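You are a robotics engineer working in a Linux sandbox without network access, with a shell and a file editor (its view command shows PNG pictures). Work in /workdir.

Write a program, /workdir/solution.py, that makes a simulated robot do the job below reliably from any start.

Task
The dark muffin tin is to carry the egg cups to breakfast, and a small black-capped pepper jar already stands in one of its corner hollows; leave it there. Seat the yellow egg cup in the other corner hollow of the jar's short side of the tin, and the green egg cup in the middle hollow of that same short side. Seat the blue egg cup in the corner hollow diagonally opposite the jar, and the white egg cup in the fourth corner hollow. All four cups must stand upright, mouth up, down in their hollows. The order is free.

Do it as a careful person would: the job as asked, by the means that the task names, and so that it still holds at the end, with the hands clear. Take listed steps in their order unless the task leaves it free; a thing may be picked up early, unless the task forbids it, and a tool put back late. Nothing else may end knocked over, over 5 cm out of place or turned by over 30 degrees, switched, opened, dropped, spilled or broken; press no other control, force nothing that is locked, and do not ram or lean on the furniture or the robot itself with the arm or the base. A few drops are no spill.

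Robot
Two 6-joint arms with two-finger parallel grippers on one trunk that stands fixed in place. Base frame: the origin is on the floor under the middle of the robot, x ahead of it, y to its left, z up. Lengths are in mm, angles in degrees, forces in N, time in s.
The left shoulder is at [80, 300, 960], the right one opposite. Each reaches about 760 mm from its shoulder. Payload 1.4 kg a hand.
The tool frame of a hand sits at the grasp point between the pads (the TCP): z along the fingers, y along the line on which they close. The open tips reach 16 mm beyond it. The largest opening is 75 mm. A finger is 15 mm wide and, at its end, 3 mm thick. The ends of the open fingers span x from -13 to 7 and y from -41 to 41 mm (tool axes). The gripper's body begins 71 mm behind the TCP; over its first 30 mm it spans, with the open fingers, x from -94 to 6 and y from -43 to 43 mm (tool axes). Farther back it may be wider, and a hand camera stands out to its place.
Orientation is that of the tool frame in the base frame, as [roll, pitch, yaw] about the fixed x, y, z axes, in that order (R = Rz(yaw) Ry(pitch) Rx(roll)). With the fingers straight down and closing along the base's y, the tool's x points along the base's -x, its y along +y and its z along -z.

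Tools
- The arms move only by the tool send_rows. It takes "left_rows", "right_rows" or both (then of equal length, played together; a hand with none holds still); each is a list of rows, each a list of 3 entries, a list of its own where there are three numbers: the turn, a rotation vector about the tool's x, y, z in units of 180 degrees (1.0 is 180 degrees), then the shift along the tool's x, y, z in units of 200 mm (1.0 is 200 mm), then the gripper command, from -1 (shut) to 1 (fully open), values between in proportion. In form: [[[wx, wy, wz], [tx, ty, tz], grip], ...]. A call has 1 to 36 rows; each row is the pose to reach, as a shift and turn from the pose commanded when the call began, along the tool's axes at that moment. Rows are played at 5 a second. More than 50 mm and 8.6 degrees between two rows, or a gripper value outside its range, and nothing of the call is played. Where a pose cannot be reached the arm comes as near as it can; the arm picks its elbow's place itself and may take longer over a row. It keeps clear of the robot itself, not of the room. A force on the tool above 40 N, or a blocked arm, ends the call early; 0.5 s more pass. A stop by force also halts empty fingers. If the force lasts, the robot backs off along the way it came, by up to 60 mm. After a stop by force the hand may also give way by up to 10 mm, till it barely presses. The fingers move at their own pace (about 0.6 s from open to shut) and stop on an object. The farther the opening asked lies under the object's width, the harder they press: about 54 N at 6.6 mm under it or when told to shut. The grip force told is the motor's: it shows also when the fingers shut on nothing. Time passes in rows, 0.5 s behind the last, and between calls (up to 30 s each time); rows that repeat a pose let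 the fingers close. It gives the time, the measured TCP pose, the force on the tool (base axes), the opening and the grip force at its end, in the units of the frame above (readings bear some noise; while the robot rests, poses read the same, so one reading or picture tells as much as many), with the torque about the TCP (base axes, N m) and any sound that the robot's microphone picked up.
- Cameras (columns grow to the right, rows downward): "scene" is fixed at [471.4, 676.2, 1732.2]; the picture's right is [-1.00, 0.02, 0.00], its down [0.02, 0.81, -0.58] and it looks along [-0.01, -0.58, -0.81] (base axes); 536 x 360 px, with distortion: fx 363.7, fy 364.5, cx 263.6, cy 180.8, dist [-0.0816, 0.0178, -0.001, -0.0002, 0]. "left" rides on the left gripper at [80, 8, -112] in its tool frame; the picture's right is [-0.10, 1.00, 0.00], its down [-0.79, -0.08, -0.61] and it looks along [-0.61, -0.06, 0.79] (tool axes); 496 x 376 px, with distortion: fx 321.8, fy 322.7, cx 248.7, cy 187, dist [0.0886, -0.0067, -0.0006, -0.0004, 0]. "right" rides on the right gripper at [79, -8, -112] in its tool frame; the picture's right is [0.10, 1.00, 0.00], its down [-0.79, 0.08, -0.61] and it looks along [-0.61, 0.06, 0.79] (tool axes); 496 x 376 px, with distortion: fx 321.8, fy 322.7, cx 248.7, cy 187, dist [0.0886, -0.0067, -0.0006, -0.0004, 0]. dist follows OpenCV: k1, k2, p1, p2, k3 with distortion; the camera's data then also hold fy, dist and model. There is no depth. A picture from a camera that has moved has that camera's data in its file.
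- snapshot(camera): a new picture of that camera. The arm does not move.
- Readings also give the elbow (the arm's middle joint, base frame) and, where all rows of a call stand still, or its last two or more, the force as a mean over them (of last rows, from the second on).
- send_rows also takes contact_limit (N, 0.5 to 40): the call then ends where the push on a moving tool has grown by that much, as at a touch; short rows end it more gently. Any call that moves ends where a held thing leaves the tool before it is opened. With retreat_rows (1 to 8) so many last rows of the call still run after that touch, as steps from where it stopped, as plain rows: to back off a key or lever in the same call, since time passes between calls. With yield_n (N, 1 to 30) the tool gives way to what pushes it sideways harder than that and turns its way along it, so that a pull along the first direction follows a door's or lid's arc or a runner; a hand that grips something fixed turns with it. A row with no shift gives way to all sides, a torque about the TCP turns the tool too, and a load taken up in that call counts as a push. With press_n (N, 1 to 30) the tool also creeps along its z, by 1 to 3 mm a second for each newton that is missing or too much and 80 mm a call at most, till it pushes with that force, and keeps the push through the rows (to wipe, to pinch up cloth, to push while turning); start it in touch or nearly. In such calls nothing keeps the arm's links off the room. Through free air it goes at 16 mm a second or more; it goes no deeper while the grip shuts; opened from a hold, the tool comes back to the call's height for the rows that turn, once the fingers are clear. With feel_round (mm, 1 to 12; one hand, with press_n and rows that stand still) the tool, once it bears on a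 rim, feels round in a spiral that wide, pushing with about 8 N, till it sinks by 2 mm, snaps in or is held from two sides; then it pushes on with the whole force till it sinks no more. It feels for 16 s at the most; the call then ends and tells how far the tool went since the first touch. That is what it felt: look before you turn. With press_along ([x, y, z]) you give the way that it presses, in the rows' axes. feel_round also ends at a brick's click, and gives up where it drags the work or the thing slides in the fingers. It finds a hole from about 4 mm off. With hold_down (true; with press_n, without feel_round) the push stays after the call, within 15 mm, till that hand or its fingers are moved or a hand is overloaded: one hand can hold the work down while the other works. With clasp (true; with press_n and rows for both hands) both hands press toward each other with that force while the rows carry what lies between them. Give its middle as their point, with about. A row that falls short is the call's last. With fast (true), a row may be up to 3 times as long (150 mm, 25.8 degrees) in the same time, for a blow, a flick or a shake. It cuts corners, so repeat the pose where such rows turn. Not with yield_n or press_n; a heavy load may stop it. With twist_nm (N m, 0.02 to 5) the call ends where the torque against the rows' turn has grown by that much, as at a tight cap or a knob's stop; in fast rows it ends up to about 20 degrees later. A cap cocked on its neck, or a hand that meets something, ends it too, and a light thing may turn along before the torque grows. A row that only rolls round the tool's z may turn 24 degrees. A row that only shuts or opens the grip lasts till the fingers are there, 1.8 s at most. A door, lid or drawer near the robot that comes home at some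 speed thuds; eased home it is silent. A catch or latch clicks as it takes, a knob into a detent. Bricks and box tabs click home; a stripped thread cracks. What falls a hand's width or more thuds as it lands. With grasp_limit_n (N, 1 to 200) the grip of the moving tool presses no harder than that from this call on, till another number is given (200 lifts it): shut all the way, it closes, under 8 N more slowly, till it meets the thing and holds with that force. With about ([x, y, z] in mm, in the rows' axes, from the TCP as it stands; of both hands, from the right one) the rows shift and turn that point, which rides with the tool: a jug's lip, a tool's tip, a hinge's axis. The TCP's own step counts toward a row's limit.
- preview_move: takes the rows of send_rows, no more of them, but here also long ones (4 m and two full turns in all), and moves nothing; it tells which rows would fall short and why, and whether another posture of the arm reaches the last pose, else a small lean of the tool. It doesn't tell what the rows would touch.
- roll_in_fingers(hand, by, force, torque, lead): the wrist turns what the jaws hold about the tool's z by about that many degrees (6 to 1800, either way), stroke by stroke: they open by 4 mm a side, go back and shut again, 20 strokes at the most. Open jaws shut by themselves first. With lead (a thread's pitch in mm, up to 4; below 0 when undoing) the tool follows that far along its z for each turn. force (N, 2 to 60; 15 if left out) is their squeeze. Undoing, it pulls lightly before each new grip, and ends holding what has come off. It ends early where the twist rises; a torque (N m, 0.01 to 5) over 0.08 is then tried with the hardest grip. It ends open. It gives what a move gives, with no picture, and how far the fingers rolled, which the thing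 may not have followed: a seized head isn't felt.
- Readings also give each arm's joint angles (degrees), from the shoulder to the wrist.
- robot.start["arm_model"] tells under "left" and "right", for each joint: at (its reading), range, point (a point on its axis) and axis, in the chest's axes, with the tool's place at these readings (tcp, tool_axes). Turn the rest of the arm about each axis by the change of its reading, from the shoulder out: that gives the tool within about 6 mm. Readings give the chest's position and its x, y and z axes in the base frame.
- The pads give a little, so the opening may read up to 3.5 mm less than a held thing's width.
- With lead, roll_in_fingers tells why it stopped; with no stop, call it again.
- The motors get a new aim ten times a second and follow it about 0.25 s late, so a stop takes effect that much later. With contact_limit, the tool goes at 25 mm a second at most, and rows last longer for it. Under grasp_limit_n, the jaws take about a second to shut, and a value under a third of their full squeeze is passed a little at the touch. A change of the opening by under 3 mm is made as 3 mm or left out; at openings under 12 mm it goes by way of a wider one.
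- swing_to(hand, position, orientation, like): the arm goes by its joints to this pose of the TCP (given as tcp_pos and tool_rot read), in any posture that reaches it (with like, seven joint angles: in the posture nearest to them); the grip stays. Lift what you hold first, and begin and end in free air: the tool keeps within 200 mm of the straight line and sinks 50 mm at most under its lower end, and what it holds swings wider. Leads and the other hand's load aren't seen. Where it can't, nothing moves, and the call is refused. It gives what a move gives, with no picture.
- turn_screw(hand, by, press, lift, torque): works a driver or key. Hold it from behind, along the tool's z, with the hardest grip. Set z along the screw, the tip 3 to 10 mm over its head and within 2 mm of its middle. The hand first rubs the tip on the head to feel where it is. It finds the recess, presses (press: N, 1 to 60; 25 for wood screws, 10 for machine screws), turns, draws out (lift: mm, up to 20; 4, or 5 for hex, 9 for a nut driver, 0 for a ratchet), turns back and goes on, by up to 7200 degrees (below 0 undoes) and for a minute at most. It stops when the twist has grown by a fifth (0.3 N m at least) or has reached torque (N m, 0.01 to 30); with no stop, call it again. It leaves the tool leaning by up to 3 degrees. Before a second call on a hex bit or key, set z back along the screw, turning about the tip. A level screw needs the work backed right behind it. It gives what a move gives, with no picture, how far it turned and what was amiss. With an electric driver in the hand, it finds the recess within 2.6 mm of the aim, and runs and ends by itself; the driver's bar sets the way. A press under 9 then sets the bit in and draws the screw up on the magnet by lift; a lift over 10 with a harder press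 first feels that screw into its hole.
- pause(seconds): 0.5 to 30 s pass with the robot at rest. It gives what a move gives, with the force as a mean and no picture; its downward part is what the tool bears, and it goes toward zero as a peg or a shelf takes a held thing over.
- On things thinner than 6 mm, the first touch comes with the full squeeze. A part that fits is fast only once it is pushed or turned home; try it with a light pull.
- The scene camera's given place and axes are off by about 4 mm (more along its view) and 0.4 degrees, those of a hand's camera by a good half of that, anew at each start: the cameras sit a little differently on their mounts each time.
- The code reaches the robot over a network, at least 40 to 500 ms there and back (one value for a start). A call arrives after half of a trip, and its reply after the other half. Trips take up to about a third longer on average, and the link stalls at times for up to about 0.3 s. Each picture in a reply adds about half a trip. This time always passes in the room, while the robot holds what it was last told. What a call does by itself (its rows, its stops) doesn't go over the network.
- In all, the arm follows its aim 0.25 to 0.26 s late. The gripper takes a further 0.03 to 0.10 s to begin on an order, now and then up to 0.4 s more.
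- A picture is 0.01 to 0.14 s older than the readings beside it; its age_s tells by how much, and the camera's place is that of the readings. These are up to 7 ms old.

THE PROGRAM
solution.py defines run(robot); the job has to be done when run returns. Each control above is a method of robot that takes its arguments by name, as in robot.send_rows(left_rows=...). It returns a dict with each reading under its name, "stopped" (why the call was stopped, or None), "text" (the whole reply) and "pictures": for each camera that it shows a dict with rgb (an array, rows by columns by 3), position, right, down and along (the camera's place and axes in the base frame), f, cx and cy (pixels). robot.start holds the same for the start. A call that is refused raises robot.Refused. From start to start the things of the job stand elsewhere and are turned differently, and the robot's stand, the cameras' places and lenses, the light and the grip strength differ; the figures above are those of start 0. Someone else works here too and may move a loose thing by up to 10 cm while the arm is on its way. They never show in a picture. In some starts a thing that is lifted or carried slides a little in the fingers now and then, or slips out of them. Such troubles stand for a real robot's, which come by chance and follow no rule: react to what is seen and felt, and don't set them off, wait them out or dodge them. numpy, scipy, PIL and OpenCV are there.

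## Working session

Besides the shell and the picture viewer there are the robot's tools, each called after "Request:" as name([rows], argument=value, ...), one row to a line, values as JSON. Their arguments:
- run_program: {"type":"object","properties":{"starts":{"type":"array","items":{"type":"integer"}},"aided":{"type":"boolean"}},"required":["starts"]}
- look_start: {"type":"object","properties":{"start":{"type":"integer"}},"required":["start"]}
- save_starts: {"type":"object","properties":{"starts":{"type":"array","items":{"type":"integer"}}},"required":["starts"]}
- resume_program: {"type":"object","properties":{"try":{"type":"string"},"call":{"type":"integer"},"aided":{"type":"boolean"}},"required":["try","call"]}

Start 0 reads:
time_s: 0.0
left_tcp_pos: [306.5, 299.2, 884.8]
left_tool_rot: [-179.7, 0.2, 179.6]
left_ft_force: [-0.4, -0.1, 0.1]
left_wrist_torque: [0.02, -0.01, 0.01]
left_gripper_width: 74.9
left_finger_force: 0.0
left_joint angles: [0.1, 7.9, 0.0, 118.3, 53.6, 89.7, -0.3]
left_elbow: [116.1, 300.0, 1221.1]
right_tcp_pos: [306.5, -299.2, 884.3]
right_tool_rot: [179.6, 0.2, -179.7]
right_ft_force: [-0.3, 0.6, -0.3]
right_wrist_torque: [-0.02, 0.0, -0.03]
right_gripper_width: 74.9
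right_finger_force: 0.1
right_joint angles: [-0.1, 8.0, 0.0, 118.3, 53.5, 89.6, -0.3]
right_elbow: [117.1, -300.0, 1221.1]
chest position: [0.1, -0.1, 959.8]
chest axes: [[1.0, 0.0, 0.0], [0.0, 1.0, 0.0], [0.0, 0.0, 1.0]]
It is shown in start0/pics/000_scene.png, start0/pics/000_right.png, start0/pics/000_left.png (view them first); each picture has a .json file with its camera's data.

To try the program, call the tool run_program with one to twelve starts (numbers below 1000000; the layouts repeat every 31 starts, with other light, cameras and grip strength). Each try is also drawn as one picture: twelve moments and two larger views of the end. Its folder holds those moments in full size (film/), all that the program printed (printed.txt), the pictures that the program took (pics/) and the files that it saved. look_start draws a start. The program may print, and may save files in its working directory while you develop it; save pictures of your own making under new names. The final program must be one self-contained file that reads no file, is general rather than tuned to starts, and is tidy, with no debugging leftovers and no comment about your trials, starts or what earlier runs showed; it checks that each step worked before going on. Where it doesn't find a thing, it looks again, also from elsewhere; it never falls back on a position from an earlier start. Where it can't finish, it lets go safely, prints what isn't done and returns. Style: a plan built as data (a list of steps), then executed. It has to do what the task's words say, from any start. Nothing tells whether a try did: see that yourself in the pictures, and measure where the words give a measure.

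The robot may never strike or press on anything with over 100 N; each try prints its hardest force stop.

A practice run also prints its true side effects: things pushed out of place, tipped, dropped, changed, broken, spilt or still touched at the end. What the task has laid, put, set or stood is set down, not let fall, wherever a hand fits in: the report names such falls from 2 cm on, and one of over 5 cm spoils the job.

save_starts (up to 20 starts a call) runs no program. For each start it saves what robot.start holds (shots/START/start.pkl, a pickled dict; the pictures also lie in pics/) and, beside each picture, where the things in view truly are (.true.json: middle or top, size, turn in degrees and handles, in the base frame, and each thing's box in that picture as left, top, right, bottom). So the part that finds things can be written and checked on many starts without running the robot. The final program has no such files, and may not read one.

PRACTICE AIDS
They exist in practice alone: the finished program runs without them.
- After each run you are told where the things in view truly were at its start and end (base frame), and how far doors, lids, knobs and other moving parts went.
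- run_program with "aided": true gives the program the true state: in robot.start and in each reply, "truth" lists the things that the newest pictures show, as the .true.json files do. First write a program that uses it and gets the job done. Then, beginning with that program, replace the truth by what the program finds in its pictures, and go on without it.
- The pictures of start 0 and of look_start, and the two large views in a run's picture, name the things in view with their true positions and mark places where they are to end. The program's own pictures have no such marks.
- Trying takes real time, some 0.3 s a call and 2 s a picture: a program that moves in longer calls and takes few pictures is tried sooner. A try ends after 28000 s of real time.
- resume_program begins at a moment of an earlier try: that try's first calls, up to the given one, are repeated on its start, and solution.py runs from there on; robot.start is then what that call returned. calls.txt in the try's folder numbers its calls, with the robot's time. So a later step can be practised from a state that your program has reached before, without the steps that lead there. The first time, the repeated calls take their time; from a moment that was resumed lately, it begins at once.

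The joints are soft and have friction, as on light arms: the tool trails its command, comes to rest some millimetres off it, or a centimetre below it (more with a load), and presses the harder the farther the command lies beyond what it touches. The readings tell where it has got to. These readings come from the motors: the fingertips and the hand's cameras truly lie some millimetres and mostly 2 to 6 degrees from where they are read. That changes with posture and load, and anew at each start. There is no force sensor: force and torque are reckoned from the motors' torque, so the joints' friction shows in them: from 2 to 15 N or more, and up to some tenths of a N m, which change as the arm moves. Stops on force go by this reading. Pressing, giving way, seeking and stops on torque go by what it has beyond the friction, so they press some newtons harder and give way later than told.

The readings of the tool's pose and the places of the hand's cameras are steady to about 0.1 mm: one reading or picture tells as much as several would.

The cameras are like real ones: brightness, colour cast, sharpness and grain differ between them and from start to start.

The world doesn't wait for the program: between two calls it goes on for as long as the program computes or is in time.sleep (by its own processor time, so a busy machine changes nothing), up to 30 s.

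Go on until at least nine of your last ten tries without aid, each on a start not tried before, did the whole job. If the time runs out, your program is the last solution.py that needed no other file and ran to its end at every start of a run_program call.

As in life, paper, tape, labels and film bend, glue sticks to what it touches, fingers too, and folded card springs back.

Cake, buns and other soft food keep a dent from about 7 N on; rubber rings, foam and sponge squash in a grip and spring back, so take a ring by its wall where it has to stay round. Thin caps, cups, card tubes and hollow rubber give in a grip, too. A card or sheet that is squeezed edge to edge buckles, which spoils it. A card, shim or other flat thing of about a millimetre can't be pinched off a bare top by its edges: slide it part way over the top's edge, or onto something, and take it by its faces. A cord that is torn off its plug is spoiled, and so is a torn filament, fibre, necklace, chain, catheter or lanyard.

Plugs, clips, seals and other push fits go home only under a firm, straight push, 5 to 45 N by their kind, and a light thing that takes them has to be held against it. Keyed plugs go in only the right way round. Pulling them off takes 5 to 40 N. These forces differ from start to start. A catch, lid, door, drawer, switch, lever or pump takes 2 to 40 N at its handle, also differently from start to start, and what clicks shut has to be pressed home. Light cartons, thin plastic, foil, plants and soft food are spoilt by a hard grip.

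```bash
cd /workdir; ls -laR . | head -50; cat start0/pics/*.json; nproc; free -g; python3 -c "import cv2, scipy, numpy; print(cv2.__version__, scipy.__version__, numpy.__version__)"; python3 --version; pip list 2>/dev/null
```

```text
.:
total 16
drwxr-xr-x  4 agent agent 4096 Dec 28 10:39 .
drwxr-xr-x 22 root  root  4096 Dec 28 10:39 ..
drwxr-xr-x  2 agent agent 4096 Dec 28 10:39 pics
drwxr-xr-x  3 agent agent 4096 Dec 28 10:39 start0

./pics:
total 8
drwxr-xr-x 2 agent agent 4096 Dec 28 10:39 .
drwxr-xr-x 4 agent agent 4096 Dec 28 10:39 ..

./start0:
total 12
drwxr-xr-x 3 agent agent 4096 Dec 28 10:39 .
drwxr-xr-x 4 agent agent 4096 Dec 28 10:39 ..
drwxr-xr-x 2 agent agent 4096 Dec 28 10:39 pics

./start0/pics:
total 792
drwxr-xr-x 2 agent agent   4096 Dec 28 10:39 .
drwxr-xr-x 3 agent agent   4096 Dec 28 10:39 ..
-rw-r--r-- 1 agent agent    275 Jan  1  1970 000_left.json
-rw-r--r-- 1 agent agent 239946 Jan  1  1970 000_left.png
-rw-r--r-- 1 agent agent    276 Jan  1  1970 000_right.json
-rw-r--r-- 1 agent agent 225710 Jan  1  1970 000_right.png
-rw-r--r-- 1 agent agent    275 Jan  1  1970 000_scene.json
-rw-r--r-- 1 agent agent 316323 Jan  1  1970 000_scene.png
{"position": [227.0, 307.1, 997.1], "right": [0.1044, 0.9945, -0.0059], "down": [0.7845, -0.0787, 0.6151], "along": [0.6112, -0.0688, -0.7884], "f": 321.8, "cx": 248.7, "cy": 187.0, "fy": 322.7, "dist": [0.0886, -0.0067, -0.0006, -0.0004, 0], "model": "radial", "age_s": 0.1}{"position": [226.8, -308.5, 995.5], "right": [-0.1014, 0.9949, 0.0052], "down": [0.7852, 0.0768, 0.6144], "along": [0.6109, 0.0664, -0.7889], "f": 321.8, "cx": 248.7, "cy": 187.0, "fy": 322.7, "dist": [0.0886, -0.0067, -0.0006, -0.0004, 0], "model": "radial", "age_s": 0.101}{"position": [471.4, 676.2, 1732.2], "right": [-0.9998, 0.0219, 0.0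], "down": [0.0178, 0.8124, -0.5828], "along": [-0.0128, -0.5827, -0.8126], "f": 363.7, "cx": 263.6, "cy": 180.8, "fy": 364.5, "dist": [-0.0816, 0.0178, -0.001, -0.0002, 0], "model": "radial", "age_s": 0.072}2
               total        used        free      shared  buff/cache   available
Mem:               3           0           3           0           0           3
Swap:              0           0           0
4.12.0 1.16.1 2.3.5
Python 3.13.15
```

View /workdir/start0/pics/000_scene.png

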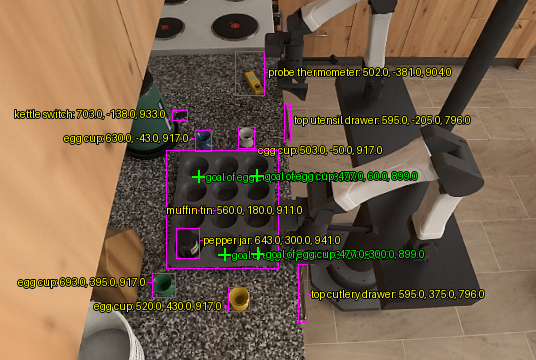

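View /workdir/start0/pics/000_right.png

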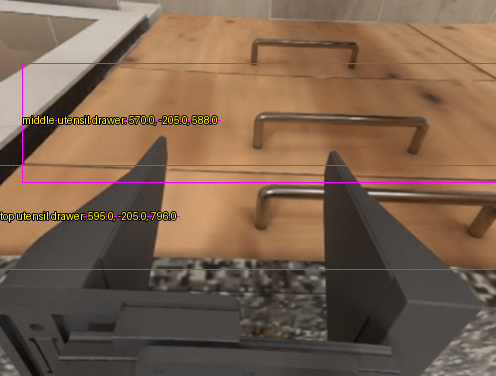

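View /workdir/start0/pics/000_left.png

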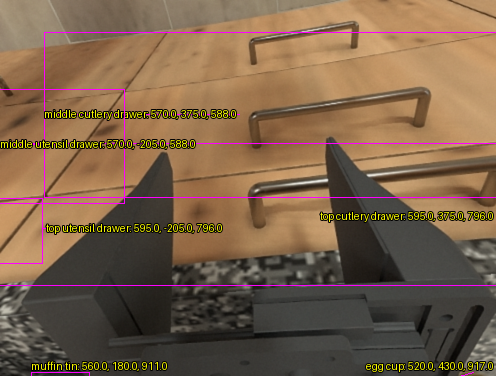

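Request:
save_starts(starts=[0,1,2,3,4,5,6,7,8,9,10,11,12,13,14,15,16,17,18,19])

```text
shots/0: start.pkl, pics/000_scene.true.json, pics/000_right.true.json, pics/000_left.true.json
shots/1: start.pkl, pics/000_scene.true.json, pics/000_right.true.json, pics/000_left.true.json
shots/2: start.pkl, pics/000_scene.true.json, pics/000_right.true.json, pics/000_left.true.json
shots/3: start.pkl, pics/000_scene.true.json, pics/000_right.true.json, pics/000_left.true.json
shots/4: start.pkl, pics/000_scene.true.json, pics/000_right.true.json, pics/000_left.true.json
shots/5: start.pkl, pics/000_scene.true.json, pics/000_right.true.json, pics/000_left.true.json
shots/6: start.pkl, pics/000_scene.true.json, pics/000_right.true.json, pics/000_left.true.json
shots/7: start.pkl, pics/000_scene.true.json, pics/000_right.true.json, pics/000_left.true.json
shots/8: start.pkl, pics/000_scene.true.json, pics/000_right.true.json, pics/000_left.true.json
shots/9: start.pkl, pics/000_scene.true.json, pics/000_right.true.json, pics/000_left.true.json
shots/10: start.pkl, pics/000_scene.true.json, pics/000_right.true.json, pics/000_left.true.json
shots/11: start.pkl, pics/000_scene.true.json, pics/000_right.true.json, pics/000_left.true.json
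shots/12: start.pkl, pics/000_scene.true.json, pics/000_right.true.json, pics/000_left.true.json
shots/13: start.pkl, pics/000_scene.true.json, pics/000_right.true.json, pics/000_left.true.json
shots/14: start.pkl, pics/000_scene.true.json, pics/000_right.true.json, pics/000_left.true.json
shots/15: start.pkl, pics/000_scene.true.json, pics/000_right.true.json, pics/000_left.true.json
shots/16: start.pkl, pics/000_scene.true.json, pics/000_right.true.json, pics/000_left.true.json
shots/17: start.pkl, pics/000_scene.true.json, pics/000_right.true.json, pics/000_left.true.json
shots/18: start.pkl, pics/000_scene.true.json, pics/000_right.true.json, pics/000_left.true.json
shots/19: start.pkl, pics/000_scene.true.json, pics/000_right.true.json, pics/000_left.true.json
```

```bash
cd /workdir; ls -R shots/0; cat shots/0/pics/000_scene.true.json; echo; python3 -c "
import pickle
d=pickle.load(open('shots/0/start.pkl','rb'))
for k,v in d.items():
    if k=='pictures':
        for c,p in v.items(): print(c,{a:(b if a!='rgb' else b.shape) for a,b in p.items()})
    else: print(k,':',v)
"
```

```text
shots/0:
pics
start.pkl

shots/0/pics:
000_left.json
000_left.png
000_left.true.json
000_right.json
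000_right.png
000_right.true.json
000_scene.json
000_scene.png
000_scene.true.json
{"time_s": 0.0, "things": [{"name": "egg cup", "centre": [503.0, -50.0, 917.0], "size": [46.0, 40.0, 44.0], "yaw": -158.0, "tilt": 0, "foot_top_z": [895.0, 939.0], "box": [238, 127, 254, 148]}, {"name": "muffin tin", "top": [643.0, 60.0, 899.0], "size": [31.0, 31.0], "yaw": -90.0}, {"name": "egg cup", "centre": [693.0, 395.0, 917.0], "size": [46.0, 40.0, 44.0], "yaw": -11.0, "tilt": 0, "foot_top_z": [895.0, 939.0], "box": [152, 273, 175, 297]}, {"name": "muffin tin", "top": [560.0, 300.0, 899.0], "size": [31.0, 31.0], "yaw": -90.0}, {"name": "egg cup", "centre": [520.0, 430.0, 917.0], "size": [46.0, 40.0, 44.0], "yaw": -79.0, "tilt": 0, "foot_top_z": [895.0, 939.0], "box": [228, 287, 249, 311]}, {"name": "muffin tin", "top": [477.0, 300.0, 899.0], "size": [31.0, 31.0], "yaw": -90.0}, {"name": "egg cup", "centre": [630.0, -43.0, 917.0], "size": [46.0, 40.0, 44.0], "yaw": -53.0, "tilt": 0, "foot_top_z": [895.0, 939.0], "box": [195, 130, 211, 151]}, {"name": "muffin tin", "top": [477.0, 60.0, 899.0], "size": [31.0, 31.0], "yaw": -90.0}, {"name": "probe thermometer", "centre": [502.0, -381.0, 904.0], "size": [34.0, 250.0, 18.0], "yaw": -160.0, "tilt": 0, "foot_top_z": [895.0, 913.0], "box": [235, 51, 264, 95]}, {"name": "muffin tin", "centre": [560.0, 180.0, 911.0], "size": [350.0, 265.0, 33.0], "yaw": -90.0, "tilt": 0, "foot_top_z": [895.0, 928.0], "box": [166, 150, 278, 268]}, {"name": "top cutlery drawer", "centre": [595.0, 375.0, 796.0], "handles": [[366.0, 375.0, 823.0]], "moves": "slides", "axis": [-1.0, 0.0, 0.0], "now": 0.0, "shut_open": [0.0, 410.0], "box": [298, 264, 307, 322]}, {"name": "top utensil drawer", "centre": [595.0, -205.0, 796.0], "handles": [[366.0, -205.0, 823.0]], "moves":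 "slides", "axis": [-1.0, 0.0, 0.0], "now": 0.0, "shut_open": [0.0, 410.0], "box": [284, 104, 290, 141]}, {"name": "pepper jar", "centre": [643.0, 300.0, 941.0], "size": [44.0, 44.0, 85.0], "yaw": -90.0, "tilt": 0, "foot_top_z": [899.0, 984.0], "box": [176, 228, 199, 258]}, {"name": "middle cutlery drawer", "centre": [570.0, 375.0, 588.0], "handles": [[366.0, 375.0, 709.0]], "moves": "slides", "axis": [-1.0, 0.0, 0.0], "now": 0.0, "shut_open": [0.0, 410.0]}, {"name": "middle utensil drawer", "centre": [570.0, -205.0, 588.0], "handles": [[366.0, -205.0, 709.0]], "moves": "slides", "axis": [-1.0, 0.0, 0.0], "now": 0.0, "shut_open": [0.0, 410.0]}, {"name": "kettle switch", "centre": [703.0, -138.0, 933.0], "handles": [[699.0, -140.0, 937.0]], "moves": "turns", "axis": [0.5, -0.87, 0.0], "pivot": [737.0, -118.0, 933.0], "now": 0.0, "shut_open": [0.0, 14.0], "box": [172, 110, 187, 120]}]}
stopped : None
text : time_s: 0.0
left_tcp_pos: [306.5, 299.2, 884.8]
left_tool_rot: [-179.7, 0.2, 179.6]
left_ft_force: [-0.4, -0.1, 0.1]
left_wrist_torque: [0.02, -0.01, 0.01]
left_gripper_width: 74.9
left_finger_force: 0.0
left_joint angles: [0.1, 7.9, 0.0, 118.3, 53.6, 89.7, -0.3]
left_elbow: [116.1, 300.0, 1221.1]
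right_tcp_pos: [306.5, -299.2, 884.3]
right_tool_rot: [179.6, 0.2, -179.7]
right_ft_force: [-0.3, 0.6, -0.3]
right_wrist_torque: [-0.02, 0.0, -0.03]
right_gripper_width: 74.9
right_finger_force: 0.1
right_joint angles: [-0.1, 8.0, 0.0, 118.3, 53.5, 89.6, -0.3]
right_elbow: [117.1, -300.0, 1221.1]
chest position: [0.1, -0.1, 959.8]
chest axes: [[1.0, 0.0, 0.0], [0.0, 1.0, 0.0], [0.0, 0.0, 1.0]]
time_s : 0.0
left_tcp_pos : [306.5, 299.2, 884.8]
left_tool_rot : [-179.7, 0.2, 179.6]
left_ft_force : [-0.4, -0.1, 0.1]
left_wrist_torque : [0.02, -0.01, 0.01]
left_gripper_width : 74.9
left_finger_force : 0.0
left_joint angles : [0.1, 7.9, 0.0, 118.3, 53.6, 89.7, -0.3]
left_elbow : [116.1, 300.0, 1221.1]
right_tcp_pos : [306.5, -299.2, 884.3]
right_tool_rot : [179.6, 0.2, -179.7]
right_ft_force : [-0.3, 0.6, -0.3]
right_wrist_torque : [-0.02, 0.0, -0.03]
right_gripper_width : 74.9
right_finger_force : 0.1
right_joint angles : [-0.1, 8.0, 0.0, 118.3, 53.5, 89.6, -0.3]
right_elbow : [117.1, -300.0, 1221.1]
chest position : [0.1, -0.1, 959.8]
chest axes : [[1.0, 0.0, 0.0], [0.0, 1.0, 0.0], [0.0, 0.0, 1.0]]
scene {'position': array([ 471.4,  676.2, 1732.2]), 'right': array([-0.9998,  0.0219,  0.    ]), 'down': array([ 0.0178,  0.8124, -0.5828]), 'along': array([-0.0128, -0.5827, -0.8126]), 'f': 363.7, 'cx': 263.6, 'cy': 180.8, 'fy': 364.5, 'dist': array([-0.0816,  0.0178, -0.001 , -0.0002,  0.    ]), 'model': 'radial', 'age_s': 0.072, 'rgb': (360, 536, 3)}
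right {'position': array([ 226.8, -308.5,  995.5]), 'right': array([-0.1014,  0.9949,  0.0052]), 'down': array([0.7852, 0.0768, 0.6144]), 'along': array([ 0.6109,  0.0664, -0.7889]), 'f': 321.8, 'cx': 248.7, 'cy': 187.0, 'fy': 322.7, 'dist': array([ 0.0886, -0.0067, -0.0006, -0.0004,  0.    ]), 'model': 'radial', 'age_s': 0.101, 'rgb': (376, 496, 3)}
left {'position': array([227. , 307.1, 997.1]), 'right': array([ 0.1044,  0.9945, -0.0059]), 'down': array([ 0.7845, -0.0787,  0.6151]), 'along': array([ 0.6112, -0.0688, -0.7884]), 'f': 321.8, 'cx': 248.7, 'cy': 187.0, 'fy': 322.7, 'dist': array([ 0.0886, -0.0067, -0.0006, -0.0004,  0.    ]), 'model': 'radial', 'age_s': 0.1, 'rgb': (376, 496, 3)}
arm_model : {'left': {'at': [0.06, 7.91, 0.0, 118.3, 53.58, 89.71, -0.3], 'range': [[-148.0, 173.0], [-88.0, 118.0], [0.0, 0.0], [2.0, 175.0], [-88.0, 88.0], [2.0, 178.0], [-118.0, 118.0]], 'point': [[60.0, 300.0, -40.9], [80.0, 300.0, 0.0], [80.0, 300.0, 0.0], [116.4, 299.9, 261.5], [349.5, 299.7, 165.2], [389.3, 299.7, 91.3], [349.9, 299.5, 55.9]], 'axis': [[0.0, 0.0, -1.0], [0.001, 1.0, 0.0], [0.0, 0.0, 0.0], [0.001, 1.0, 0.0], [0.001, 1.0, 0.0], [1.0, -0.001, 0.0037], [-0.0037, 0.0051, 1.0]], 'slides': [False, False, False, False, False, False, False], 'tcp': [306.4, 299.1, -75.3], 'tool_axes': [[-1.0, 0.0063, -0.0037], [0.0064, 1.0, -0.005], [0.0037, -0.0051, -1.0]]}, 'right': {'at': [-0.07, 8.0, 0.0, 118.32, 53.5, 89.61, -0.32], 'range': [[-148.0, 173.0], [-88.0, 118.0], [0.0, 0.0], [2.0, 175.0], [-88.0, 88.0], [2.0, 178.0], [-118.0, 118.0]], 'point': [[60.0, -300.0, -40.9], [80.0, -300.0, 0.0], [80.0, -300.0, 0.0], [116.7, -300.0, 261.4], [349.7, -300.3, 164.6], [389.4, -300.4, 90.8], [350.0, -300.1, 55.3]], 'axis': [[0.0, 0.0, 1.0], [0.0012, 1.0, 0.0], [0.0, 0.0, 0.0], [0.0012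, 1.0, 0.0], [0.0012, 1.0, 0.0], [-1.0, 0.0012, -0.003], [0.003, 0.0068, -1.0]], 'slides': [False, False, False, False, False, False, False], 'tcp': [306.4, -299.4, -75.8], 'tool_axes': [[-1.0, -0.0045, -0.0031], [-0.0045, 1.0, 0.0068], [0.003, 0.0068, -1.0]]}}
```

Request:
save_starts(starts=[20,21,22,23,24,25,26,27,28,29,30])

```text
shots/20: start.pkl, pics/000_scene.true.json, pics/000_right.true.json, pics/000_left.true.json
shots/21: start.pkl, pics/000_scene.true.json, pics/000_right.true.json, pics/000_left.true.json
shots/22: start.pkl, pics/000_scene.true.json, pics/000_right.true.json, pics/000_left.true.json
shots/23: start.pkl, pics/000_scene.true.json, pics/000_right.true.json, pics/000_left.true.json
shots/24: start.pkl, pics/000_scene.true.json, pics/000_right.true.json, pics/000_left.true.json
shots/25: start.pkl, pics/000_scene.true.json, pics/000_right.true.json, pics/000_left.true.json
shots/26: start.pkl, pics/000_scene.true.json, pics/000_right.true.json, pics/000_left.true.json
shots/27: start.pkl, pics/000_scene.true.json, pics/000_right.true.json, pics/000_left.true.json
shots/28: start.pkl, pics/000_scene.true.json, pics/000_right.true.json, pics/000_left.true.json
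shots/29: start.pkl, pics/000_scene.true.json, pics/000_right.true.json, pics/000_left.true.json
shots/30: start.pkl, pics/000_scene.true.json, pics/000_right.true.json, pics/000_left.true.json
```

```bash
cd /workdir; cat > lay.py <<'E'
import json,pickle,sys,os
import numpy as np, cv2
ims=[]
for s in range(31):
    if not os.path.exists(f'shots/{s}'): continue
    t=json.load(open(f'shots/{s}/pics/000_scene.true.json'))['things']
    d=pickle.load(open(f'shots/{s}/start.pkl','rb'))
    print('==',s,d['left_tcp_pos'],d['right_tcp_pos'],d['chest position'],d['pictures']['scene']['position'],d['pictures']['scene']['along'],d['pictures']['scene']['f'])
    print('   cups',[ (x['centre']) for x in t if x['name']=='egg cup'], set(tuple(x['size']) for x in t if x['name']=='egg cup'))
    print('   tin',[ (x['centre'],x['size'],x['yaw']) for x in t if x['name']=='muffin tin' and 'centre' in x],[ (x['centre'],x['size']) for x in t if x['name']=='pepper jar'])
    print('   other',[ (x['name'],x.get('centre')) for x in t if x['name'] not in('muffin tin','egg cup','pepper jar') and 'drawer' not in x['name']])
E
python3 lay.py
```

```text
== 0 [306.5, 299.2, 884.8] [306.5, -299.2, 884.3] [0.1, -0.1, 959.8] [ 471.4  676.2 1732.2] [-0.0128 -0.5827 -0.8126] 363.7
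   cups [[503.0, -50.0, 917.0], [693.0, 395.0, 917.0], [520.0, 430.0, 917.0], [630.0, -43.0, 917.0]] {(46.0, 40.0, 44.0)}
   tin [([560.0, 180.0, 911.0], [350.0, 265.0, 33.0], -90.0)] [([643.0, 300.0, 941.0], [44.0, 44.0, 85.0])]
   other [('probe thermometer', [502.0, -381.0, 904.0]), ('kettle switch', [703.0, -138.0, 933.0])]
== 1 [292.4, 375.5, 887.5] [294.6, -376.5, 884.5] [0.1, -0.1, 960.0] [   6.7 -696.5 1988.5] [ 0.293   0.5201 -0.8023] 450.5
   cups [[501.0, -209.0, 917.0], [610.0, 239.0, 917.0], [477.0, 264.0, 917.0], [583.0, -204.0, 917.0]] {(46.0, 40.0, 44.0)}
   tin [] [([593.0, 150.0, 941.0], [44.0, 44.0, 85.0])]
   other [('thermometer button', [416.0, -432.0, 917.0]), ('probe thermometer', [452.0, -531.0, 904.0]), ('kettle switch', [653.0, -288.0, 933.0])]
== 2 [306.3, 299.5, 1033.0] [236.9, -464.3, 1034.5] [-0.0, -0.1, 960.0] [ 355.7 -711.2 1657.9] [ 0.0649  0.6992 -0.712 ] 446.1
   cups [[403.0, -306.0, 917.0], [572.0, 169.0, 917.0], [464.0, 147.0, 917.0], [613.0, -305.0, 917.0]] {(46.0, 40.0, 44.0)}
   tin [([510.0, -70.0, 911.0], [350.0, 265.0, 33.0], -90.0)] [([593.0, 50.0, 941.0], [44.0, 44.0, 85.0])]
   other [('thermometer button', [416.0, -532.0, 917.0]), ('probe thermometer', [452.0, -631.0, 904.0]), ('kettle switch', [653.0, -388.0, 933.0])]
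== 3 [304.8, 302.6, 887.9] [306.1, -300.5, 884.3] [0.1, 0.0, 960.2] [ 257.4  575.5 1647.3] [ 0.2237 -0.7156 -0.6617] 432.3
   cups [[499.0, -295.0, 917.0], [632.0, 177.0, 917.0], [486.0, 155.0, 917.0], [672.0, -299.0, 917.0]] {(46.0, 40.0, 44.0)}
   tin [([560.0, -70.0, 911.0], [350.0, 265.0, 33.0], -90.0)] [([643.0, 50.0, 941.0], [44.0, 44.0, 85.0])]
   other [('probe thermometer', [502.0, -631.0, 904.0]), ('kettle switch', [703.0, -388.0, 933.0])]
== 4 [306.2, 297.7, 884.7] [306.1, -300.1, 884.2] [-0.1, -0.1, 959.9] [ 386.5 -588.3 1668.3] [ 0.0799  0.6139 -0.7854] 404.9
   cups [[497.0, -308.0, 917.0], [592.0, 154.0, 917.0], [452.0, 165.0, 917.0], [624.0, -290.0, 917.0]] {(46.0, 40.0, 44.0)}
   tin [([560.0, -70.0, 911.0], [350.0, 265.0, 33.0], -90.0)] [([643.0, 50.0, 941.0], [44.0, 44.0, 85.0])]
   other [('kettle switch', [703.0, -388.0, 933.0])]
== 5 [305.9, 300.4, 885.2] [306.5, -300.4, 884.4] [0.1, 0.2, 960.0] [ 413.9  693.  1516.4] [ 0.0204 -0.8428 -0.5379] 435.3
   cups [[553.0, -301.0, 917.0], [627.0, 176.0, 917.0], [510.0, 166.0, 917.0], [638.0, -292.0, 917.0]] {(46.0, 40.0, 44.0)}
   tin [([560.0, -70.0, 911.0], [350.0, 265.0, 33.0], -90.0)] [([643.0, 50.0, 941.0], [44.0, 44.0, 85.0])]
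   other [('probe thermometer', [502.0, -631.0, 904.0]), ('kettle switch', [703.0, -388.0, 933.0])]
== 6 [305.4, 300.5, 884.5] [305.3, -301.6, 884.0] [0.0, -0.2, 960.1] [ 491.1 -522.7 1712.8] [-0.0631  0.5507 -0.8323] 397.3
   cups [[541.0, -277.0, 917.0], [637.0, 213.0, 917.0], [538.0, 236.0, 917.0], [663.0, -257.0, 917.0]] {(46.0, 40.0, 44.0)}
   tin [([560.0, -20.0, 911.0], [350.0, 265.0, 33.0], -90.0)] [([643.0, 100.0, 941.0], [44.0, 44.0, 85.0])]
   other [('kettle switch', [703.0, -338.0, 933.0])]
== 7 [306.1, 301.9, 884.4] [306.2, -302.4, 884.1] [0.1, 0.0, 960.0] [ 240.7 1302.9 1959.6] [ 0.1244 -0.8199 -0.5588] 450.5
   cups [[441.0, -241.0, 917.0], [639.0, 224.0, 917.0], [466.0, 197.0, 917.0], [633.0, -263.0, 917.0]] {(46.0, 40.0, 44.0)}
   tin [([560.0, -20.0, 911.0], [350.0, 265.0, 33.0], -90.0)] [([643.0, 100.0, 941.0], [44.0, 44.0, 85.0])]
   other [('probe thermometer', [502.0, -581.0, 904.0]), ('kettle switch', [703.0, -338.0, 933.0])]
== 8 [294.0, 375.6, 885.0] [292.9, -378.1, 884.4] [0.1, -0.0, 959.9] [ 177.8  599.2 1659.3] [ 0.1829 -0.6268 -0.7574] 319.0
   cups [[376.0, -239.0, 917.0], [563.0, 216.0, 917.0], [427.0, 198.0, 917.0], [557.0, -240.0, 917.0]] {(46.0, 40.0, 44.0)}
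   tin [] [([593.0, 100.0, 941.0], [44.0, 44.0, 85.0])]
   other [('thermometer button', [416.0, -482.0, 917.0]), ('probe thermometer', [452.0, -581.0, 904.0]), ('kettle switch', [653.0, -338.0, 933.0]), ('cooker front left knob', [330.0, -770.0, 857.0])]
== 9 [306.4, 300.1, 885.0] [307.0, -302.1, 884.6] [-0.1, -0.0, 959.8] [ 434.9  483.8 1743.3] [-0.0165 -0.5814 -0.8134] 376.8
   cups [[446.0, -241.0, 917.0], [568.0, 218.0, 917.0], [424.0, 199.0, 917.0], [639.0, -263.0, 917.0]] {(46.0, 40.0, 44.0)}
   tin [([560.0, -20.0, 911.0], [350.0, 265.0, 33.0], -90.0)] [([643.0, 100.0, 941.0], [44.0, 44.0, 85.0])]
   other [('probe thermometer', [502.0, -581.0, 904.0]), ('kettle switch', [703.0, -338.0, 933.0])]
== 10 [302.7, 302.1, 889.8] [306.7, -301.9, 884.6] [0.1, 0.1, 959.8] [ 338.6  766.1 1937.4] [ 0.0756 -0.6557 -0.7512] 450.5
   cups [[434.0, -244.0, 917.0], [634.0, 211.0, 917.0], [537.0, 240.0, 917.0], [603.0, -238.0, 917.0]] {(46.0, 40.0, 44.0)}
   tin [([560.0, -20.0, 911.0], [350.0, 265.0, 33.0], -90.0)] [([643.0, 100.0, 941.0], [44.0, 44.0, 85.0])]
   other [('probe thermometer', [502.0, -581.0, 904.0]), ('kettle switch', [703.0, -338.0, 933.0])]
== 11 [295.0, 378.8, 884.9] [291.2, -377.6, 884.2] [0.0, 0.1, 960.1] [ 212.   137.  1904.9] [ 0.116  -0.1828 -0.9763] 346.0
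   cups [[403.0, -243.0, 917.0], [505.0, 204.0, 917.0], [421.0, 209.0, 917.0], [609.0, -243.0, 917.0]] {(46.0, 40.0, 44.0)}
   tin [] [([593.0, 100.0, 941.0], [44.0, 44.0, 85.0])]
   other [('probe thermometer', [452.0, -581.0, 904.0]), ('sink plug', [500.0, 600.0, 713.0]), ('kettle switch', [653.0, -338.0, 933.0]), ('cooker front left knob', [330.0, -770.0, 857.0])]
== 12 [306.3, 300.1, 885.1] [307.0, -299.7, 884.3] [0.1, 0.1, 960.1] [ 328.7  588.3 1655.7] [ 0.1037 -0.7283 -0.6774] 419.2
   cups [[464.0, -293.0, 917.0], [589.0, 150.0, 917.0], [487.0, 159.0, 917.0], [663.0, -293.0, 917.0]] {(46.0, 40.0, 44.0)}
   tin [([560.0, -70.0, 911.0], [350.0, 265.0, 33.0], -90.0)] [([643.0, 50.0, 941.0], [44.0, 44.0, 85.0])]
   other [('probe thermometer', [502.0, -631.0, 904.0]), ('kettle switch', [703.0, -388.0, 933.0])]
== 13 [304.2, 298.3, 888.4] [306.4, -300.2, 884.3] [-0.1, 0.0, 959.9] [ 415.5  606.2 1613.4] [ 0.001  -0.7302 -0.6833] 367.0
   cups [[509.0, -275.0, 917.0], [612.0, 203.0, 917.0], [539.0, 232.0, 917.0], [616.0, -244.0, 917.0]] {(46.0, 40.0, 44.0)}
   tin [([560.0, -20.0, 911.0], [350.0, 265.0, 33.0], -90.0)] [([643.0, 100.0, 941.0], [44.0, 44.0, 85.0])]
   other [('probe thermometer', [502.0, -581.0, 904.0]), ('kettle switch', [703.0, -338.0, 933.0])]
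== 14 [308.3, 302.4, 885.8] [307.0, -301.4, 884.5] [0.1, -0.1, 960.1] [ 476.   704.5 1491.1] [-0.0488 -0.8153 -0.577 ] 380.0
   cups [[412.0, -186.0, 917.0], [643.0, 273.0, 917.0], [467.0, 249.0, 917.0], [628.0, -215.0, 917.0]] {(46.0, 40.0, 44.0)}
   tin [([560.0, 30.0, 911.0], [350.0, 265.0, 33.0], -90.0)] [([643.0, 150.0, 941.0], [44.0, 44.0, 85.0])]
   other [('probe thermometer', [502.0, -531.0, 904.0]), ('kettle switch', [703.0, -288.0, 933.0])]
== 15 [306.3, 301.3, 884.3] [302.8, -302.1, 884.5] [-0.0, 0.0, 960.1] [ 311.6 -709.4 1507.9] [ 0.1772  0.7812 -0.5986] 416.3
   cups [[469.0, -303.0, 917.0], [653.0, 150.0, 917.0], [461.0, 167.0, 917.0], [567.0, -300.0, 917.0]] {(46.0, 40.0, 44.0)}
   tin [([560.0, -70.0, 911.0], [350.0, 265.0, 33.0], -90.0)] [([643.0, 50.0, 941.0], [44.0, 44.0, 85.0])]
   other [('kettle switch', [703.0, -388.0, 933.0])]
== 16 [306.6, 302.3, 885.6] [302.9, -299.9, 884.2] [0.0, 0.1, 960.0] [ 463.3  499.1 1755. ] [-0.0441 -0.6145 -0.7877] 387.2
   cups [[463.0, -301.0, 917.0], [650.0, 174.0, 917.0], [438.0, 156.0, 917.0], [665.0, -306.0, 917.0]] {(46.0, 40.0, 44.0)}
   tin [([560.0, -70.0, 911.0], [350.0, 265.0, 33.0], -90.0)] [([643.0, 50.0, 941.0], [44.0, 44.0, 85.0])]
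   other [('probe thermometer', [502.0, -631.0, 904.0]), ('kettle switch', [703.0, -388.0, 933.0])]
== 17 [304.3, 300.5, 892.9] [306.0, -301.8, 884.3] [0.1, 0.2, 960.0] [ 338.6  536.2 1676.7] [ 0.1126 -0.6543 -0.7478] 386.6
   cups [[453.0, -237.0, 917.0], [631.0, 208.0, 917.0], [543.0, 234.0, 917.0], [673.0, -243.0, 917.0]] {(46.0, 40.0, 44.0)}
   tin [([560.0, -20.0, 911.0], [350.0, 265.0, 33.0], -90.0)] [([643.0, 100.0, 941.0], [44.0, 44.0, 85.0])]
   other [('probe thermometer', [502.0, -581.0, 904.0]), ('kettle switch', [703.0, -338.0, 933.0])]
== 18 [292.2, 377.9, 884.7] [292.5, -378.4, 884.3] [0.1, -0.1, 960.1] [  10.9 -477.5 1692.1] [ 0.3853  0.4918 -0.7808] 342.2
   cups [[379.0, -187.0, 917.0], [607.0, 269.0, 917.0], [417.0, 271.0, 917.0], [575.0, -192.0, 917.0]] {(46.0, 40.0, 44.0)}
   tin [] [([593.0, 150.0, 941.0], [44.0, 44.0, 85.0])]
   other [('thermometer button', [416.0, -432.0, 917.0]), ('probe thermometer', [452.0, -531.0, 904.0]), ('kettle switch', [653.0, -288.0, 933.0])]
== 19 [306.0, 302.0, 885.0] [306.0, -302.2, 884.5] [-0.2, 0.3, 959.9] [ 318.5  481.5 1714.8] [ 0.0967 -0.6126 -0.7844] 394.1
   cups [[445.0, -241.0, 917.0], [512.0, 202.0, 917.0], [435.0, 198.0, 917.0], [622.0, -242.0, 917.0]] {(46.0, 40.0, 44.0)}
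   tin [([560.0, -20.0, 911.0], [350.0, 265.0, 33.0], -90.0)] [([643.0, 100.0, 941.0], [44.0, 44.0, 85.0])]
   other [('probe thermometer', [502.0, -581.0, 904.0]), ('kettle switch', [703.0, -338.0, 933.0])]
== 20 [305.4, 300.9, 884.9] [306.4, -302.8, 884.6] [0.1, -0.1, 959.9] [ 295.8 1021.7 1644.5] [ 0.123  -0.8491 -0.5137] 450.5
   cups [[500.0, -220.0, 917.0], [590.0, 289.0, 917.0], [517.0, 272.0, 917.0], [577.0, -219.0, 917.0]] {(46.0, 40.0, 44.0)}
   tin [([560.0, 30.0, 911.0], [350.0, 265.0, 33.0], -90.0)] [([643.0, 150.0, 941.0], [44.0, 44.0, 85.0])]
   other [('probe thermometer', [502.0, -531.0, 904.0]), ('kettle switch', [703.0, -288.0, 933.0])]
== 21 [300.3, 245.4, 888.6] [301.0, -376.5, 888.3] [-0.0, -0.1, 959.9] [ 241.8 1057.9 2149.9] [ 0.105  -0.6937 -0.7125] 450.5
   cups [[413.0, -316.0, 917.0], [622.0, 162.0, 917.0], [459.0, 157.0, 917.0], [572.0, -303.0, 917.0]] {(46.0, 40.0, 44.0)}
   tin [([510.0, -70.0, 911.0], [350.0, 265.0, 33.0], -90.0)] [([593.0, 50.0, 941.0], [44.0, 44.0, 85.0])]
   other [('probe thermometer', [452.0, -631.0, 904.0]), ('kettle switch', [653.0, -388.0, 933.0])]
== 22 [306.5, 300.3, 884.8] [306.5, -302.5, 884.3] [-0.2, -0.0, 960.0] [ 352.4  698.  1998. ] [ 0.0759 -0.6137 -0.7859] 450.5
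   cups [[502.0, -262.0, 917.0], [621.0, 210.0, 917.0], [436.0, 203.0, 917.0], [602.0, -243.0, 917.0]] {(46.0, 40.0, 44.0)}
   tin [([560.0, -20.0, 911.0], [350.0, 265.0, 33.0], -90.0)] [([643.0, 100.0, 941.0], [44.0, 44.0, 85.0])]
   other [('probe thermometer', [502.0, -581.0, 904.0]), ('kettle switch', [703.0, -338.0, 933.0])]
== 23 [305.5, 302.7, 884.8] [306.1, -297.6, 884.5] [-0.0, 0.1, 960.0] [   3.1  588.6 1983.2] [ 0.3417 -0.4875 -0.8035] 450.5
   cups [[504.0, -261.0, 917.0], [637.0, 194.0, 917.0], [547.0, 215.0, 917.0], [662.0, -254.0, 917.0]] {(46.0, 40.0, 44.0)}
   tin [([560.0, -20.0, 911.0], [350.0, 265.0, 33.0], -90.0)] [([643.0, 100.0, 941.0], [44.0, 44.0, 85.0])]
   other [('probe thermometer', [502.0, -581.0, 904.0]), ('kettle switch', [703.0, -338.0, 933.0])]
== 24 [307.0, 300.0, 884.6] [305.5, -299.9, 884.0] [0.1, 0.0, 959.9] [ 350.5  608.2 1618.4] [ 0.0782 -0.7655 -0.6387] 410.2
   cups [[570.0, -325.0, 917.0], [586.0, 168.0, 917.0], [459.0, 152.0, 917.0], [667.0, -309.0, 917.0]] {(46.0, 40.0, 44.0)}
   tin [([560.0, -70.0, 911.0], [350.0, 265.0, 33.0], -90.0)] [([643.0, 50.0, 941.0], [44.0, 44.0, 85.0])]
   other [('probe thermometer', [502.0, -631.0, 904.0]), ('kettle switch', [703.0, -388.0, 933.0])]
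== 25 [306.5, 300.2, 884.2] [305.5, -301.7, 884.2] [-0.1, 0.0, 960.0] [ 122.3 -473.9 1653.8] [ 0.3491  0.5269 -0.7749] 336.6
   cups [[507.0, -202.0, 917.0], [596.0, 270.0, 917.0], [522.0, 272.0, 917.0], [620.0, -188.0, 917.0]] {(46.0, 40.0, 44.0)}
   tin [([560.0, 30.0, 911.0], [350.0, 265.0, 33.0], -90.0)] [([643.0, 150.0, 941.0], [44.0, 44.0, 85.0])]
   other [('thermometer button', [466.0, -432.0, 917.0]), ('probe thermometer', [502.0, -531.0, 904.0]), ('kettle switch', [703.0, -288.0, 933.0])]
== 26 [307.2, 299.3, 884.4] [307.6, -300.1, 884.4] [0.1, 0.0, 959.9] [ 502.1  670.8 1516.3] [-0.1013 -0.8034 -0.5867] 385.3
   cups [[443.0, -253.0, 917.0], [601.0, 213.0, 917.0], [519.0, 236.0, 917.0], [568.0, -266.0, 917.0]] {(46.0, 40.0, 44.0)}
   tin [([560.0, -20.0, 911.0], [350.0, 265.0, 33.0], -90.0)] [([643.0, 100.0, 941.0], [44.0, 44.0, 85.0])]
   other [('probe thermometer', [502.0, -581.0, 904.0]), ('kettle switch', [703.0, -338.0, 933.0])]
== 27 [302.8, 298.2, 890.1] [306.8, -302.5, 884.5] [-0.0, -0.0, 960.0] [  78.9  372.7 1712.2] [ 0.4074 -0.5193 -0.7513] 450.5
   cups [[443.0, -249.0, 917.0], [607.0, 215.0, 917.0], [527.0, 222.0, 917.0], [652.0, -245.0, 917.0]] {(46.0, 40.0, 44.0)}
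   tin [([560.0, -20.0, 911.0], [350.0, 265.0, 33.0], -90.0)] [([643.0, 100.0, 941.0], [44.0, 44.0, 85.0])]
   other [('probe thermometer', [502.0, -581.0, 904.0]), ('kettle switch', [703.0, -338.0, 933.0])]
== 28 [301.7, 299.6, 887.0] [306.6, -299.9, 884.3] [-0.1, -0.0, 960.1] [ 182.3  474.9 1679.9] [ 0.2985 -0.6218 -0.7241] 426.4
   cups [[486.0, -258.0, 917.0], [587.0, 212.0, 917.0], [515.0, 228.0, 917.0], [672.0, -246.0, 917.0]] {(46.0, 40.0, 44.0)}
   tin [([560.0, -20.0, 911.0], [350.0, 265.0, 33.0], -90.0)] [([643.0, 100.0, 941.0], [44.0, 44.0, 85.0])]
   other [('probe thermometer', [502.0, -581.0, 904.0]), ('kettle switch', [703.0, -338.0, 933.0])]
== 29 [302.5, 299.7, 887.1] [306.0, -302.3, 884.2] [0.1, 0.1, 960.2] [ 435.5  792.8 1923.1] [-0.0008 -0.6834 -0.7301] 450.5
   cups [[524.0, -275.0, 917.0], [639.0, 217.0, 917.0], [505.0, 205.0, 917.0], [600.0, -262.0, 917.0]] {(46.0, 40.0, 44.0)}
   tin [([560.0, -20.0, 911.0], [350.0, 265.0, 33.0], -90.0)] [([643.0, 100.0, 941.0], [44.0, 44.0, 85.0])]
   other [('probe thermometer', [502.0, -581.0, 904.0]), ('kettle switch', [703.0, -338.0, 933.0])]
== 30 [292.5, 378.4, 884.5] [292.0, -377.8, 884.5] [0.1, -0.1, 959.9] [ 160.2 -616.9 1639. ] [ 0.2323  0.6252 -0.7451] 331.2
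   cups [[437.0, -215.0, 917.0], [598.0, 275.0, 917.0], [413.0, 271.0, 917.0], [502.0, -190.0, 917.0]] {(46.0, 40.0, 44.0)}
   tin [] [([593.0, 150.0, 941.0], [44.0, 44.0, 85.0])]
   other [('thermometer button', [416.0, -432.0, 917.0]), ('probe thermometer', [452.0, -531.0, 904.0]), ('kettle switch', [653.0, -288.0, 933.0])]
```

```bash
cd /workdir; mkdir -p view; cat > mont.py <<'E'
import pickle, numpy as np, cv2
for g in range(0,31,9):
    ims=[]
    for s in range(g,g+9):
        if s>30: ims.append(np.zeros((360,536,3),np.uint8)); continue
        d=pickle.load(open(f'shots/{s}/start.pkl','rb'))
        im=d['pictures']['scene']['rgb'][...,::-1].copy()
        print(s,im.shape)
        im=cv2.resize(im,(536,360))
        cv2.putText(im,str(s),(5,25),0,0.9,(0,255,255),2)
        ims.append(im)
    cv2.imwrite(f'view/m{g}.png',np.vstack([np.hstack(ims[i:i+3]) for i in (0,3,6)]))
E
python3 mont.py | tr '\n' ' '
```

```text
0 (360, 536, 3) 1 (360, 536, 3) 2 (360, 536, 3) 3 (360, 536, 3) 4 (360, 536, 3) 5 (360, 536, 3) 6 (360, 536, 3) 7 (360, 536, 3) 8 (360, 536, 3) 9 (360, 536, 3) 10 (360, 536, 3) 11 (360, 536, 3) 12 (360, 536, 3) 13 (360, 536, 3) 14 (360, 536, 3) 15 (360, 536, 3) 16 (360, 536, 3) 17 (360, 536, 3) 18 (360, 536, 3) 19 (360, 536, 3) 20 (360, 536, 3) 21 (360, 536, 3) 22 (360, 536, 3) 23 (360, 536, 3) 24 (360, 536, 3) 25 (360, 536, 3) 26 (360, 536, 3) 27 (360, 536, 3) 28 (360, 536, 3) 29 (360, 536, 3) 30 (360, 536, 3) 
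```

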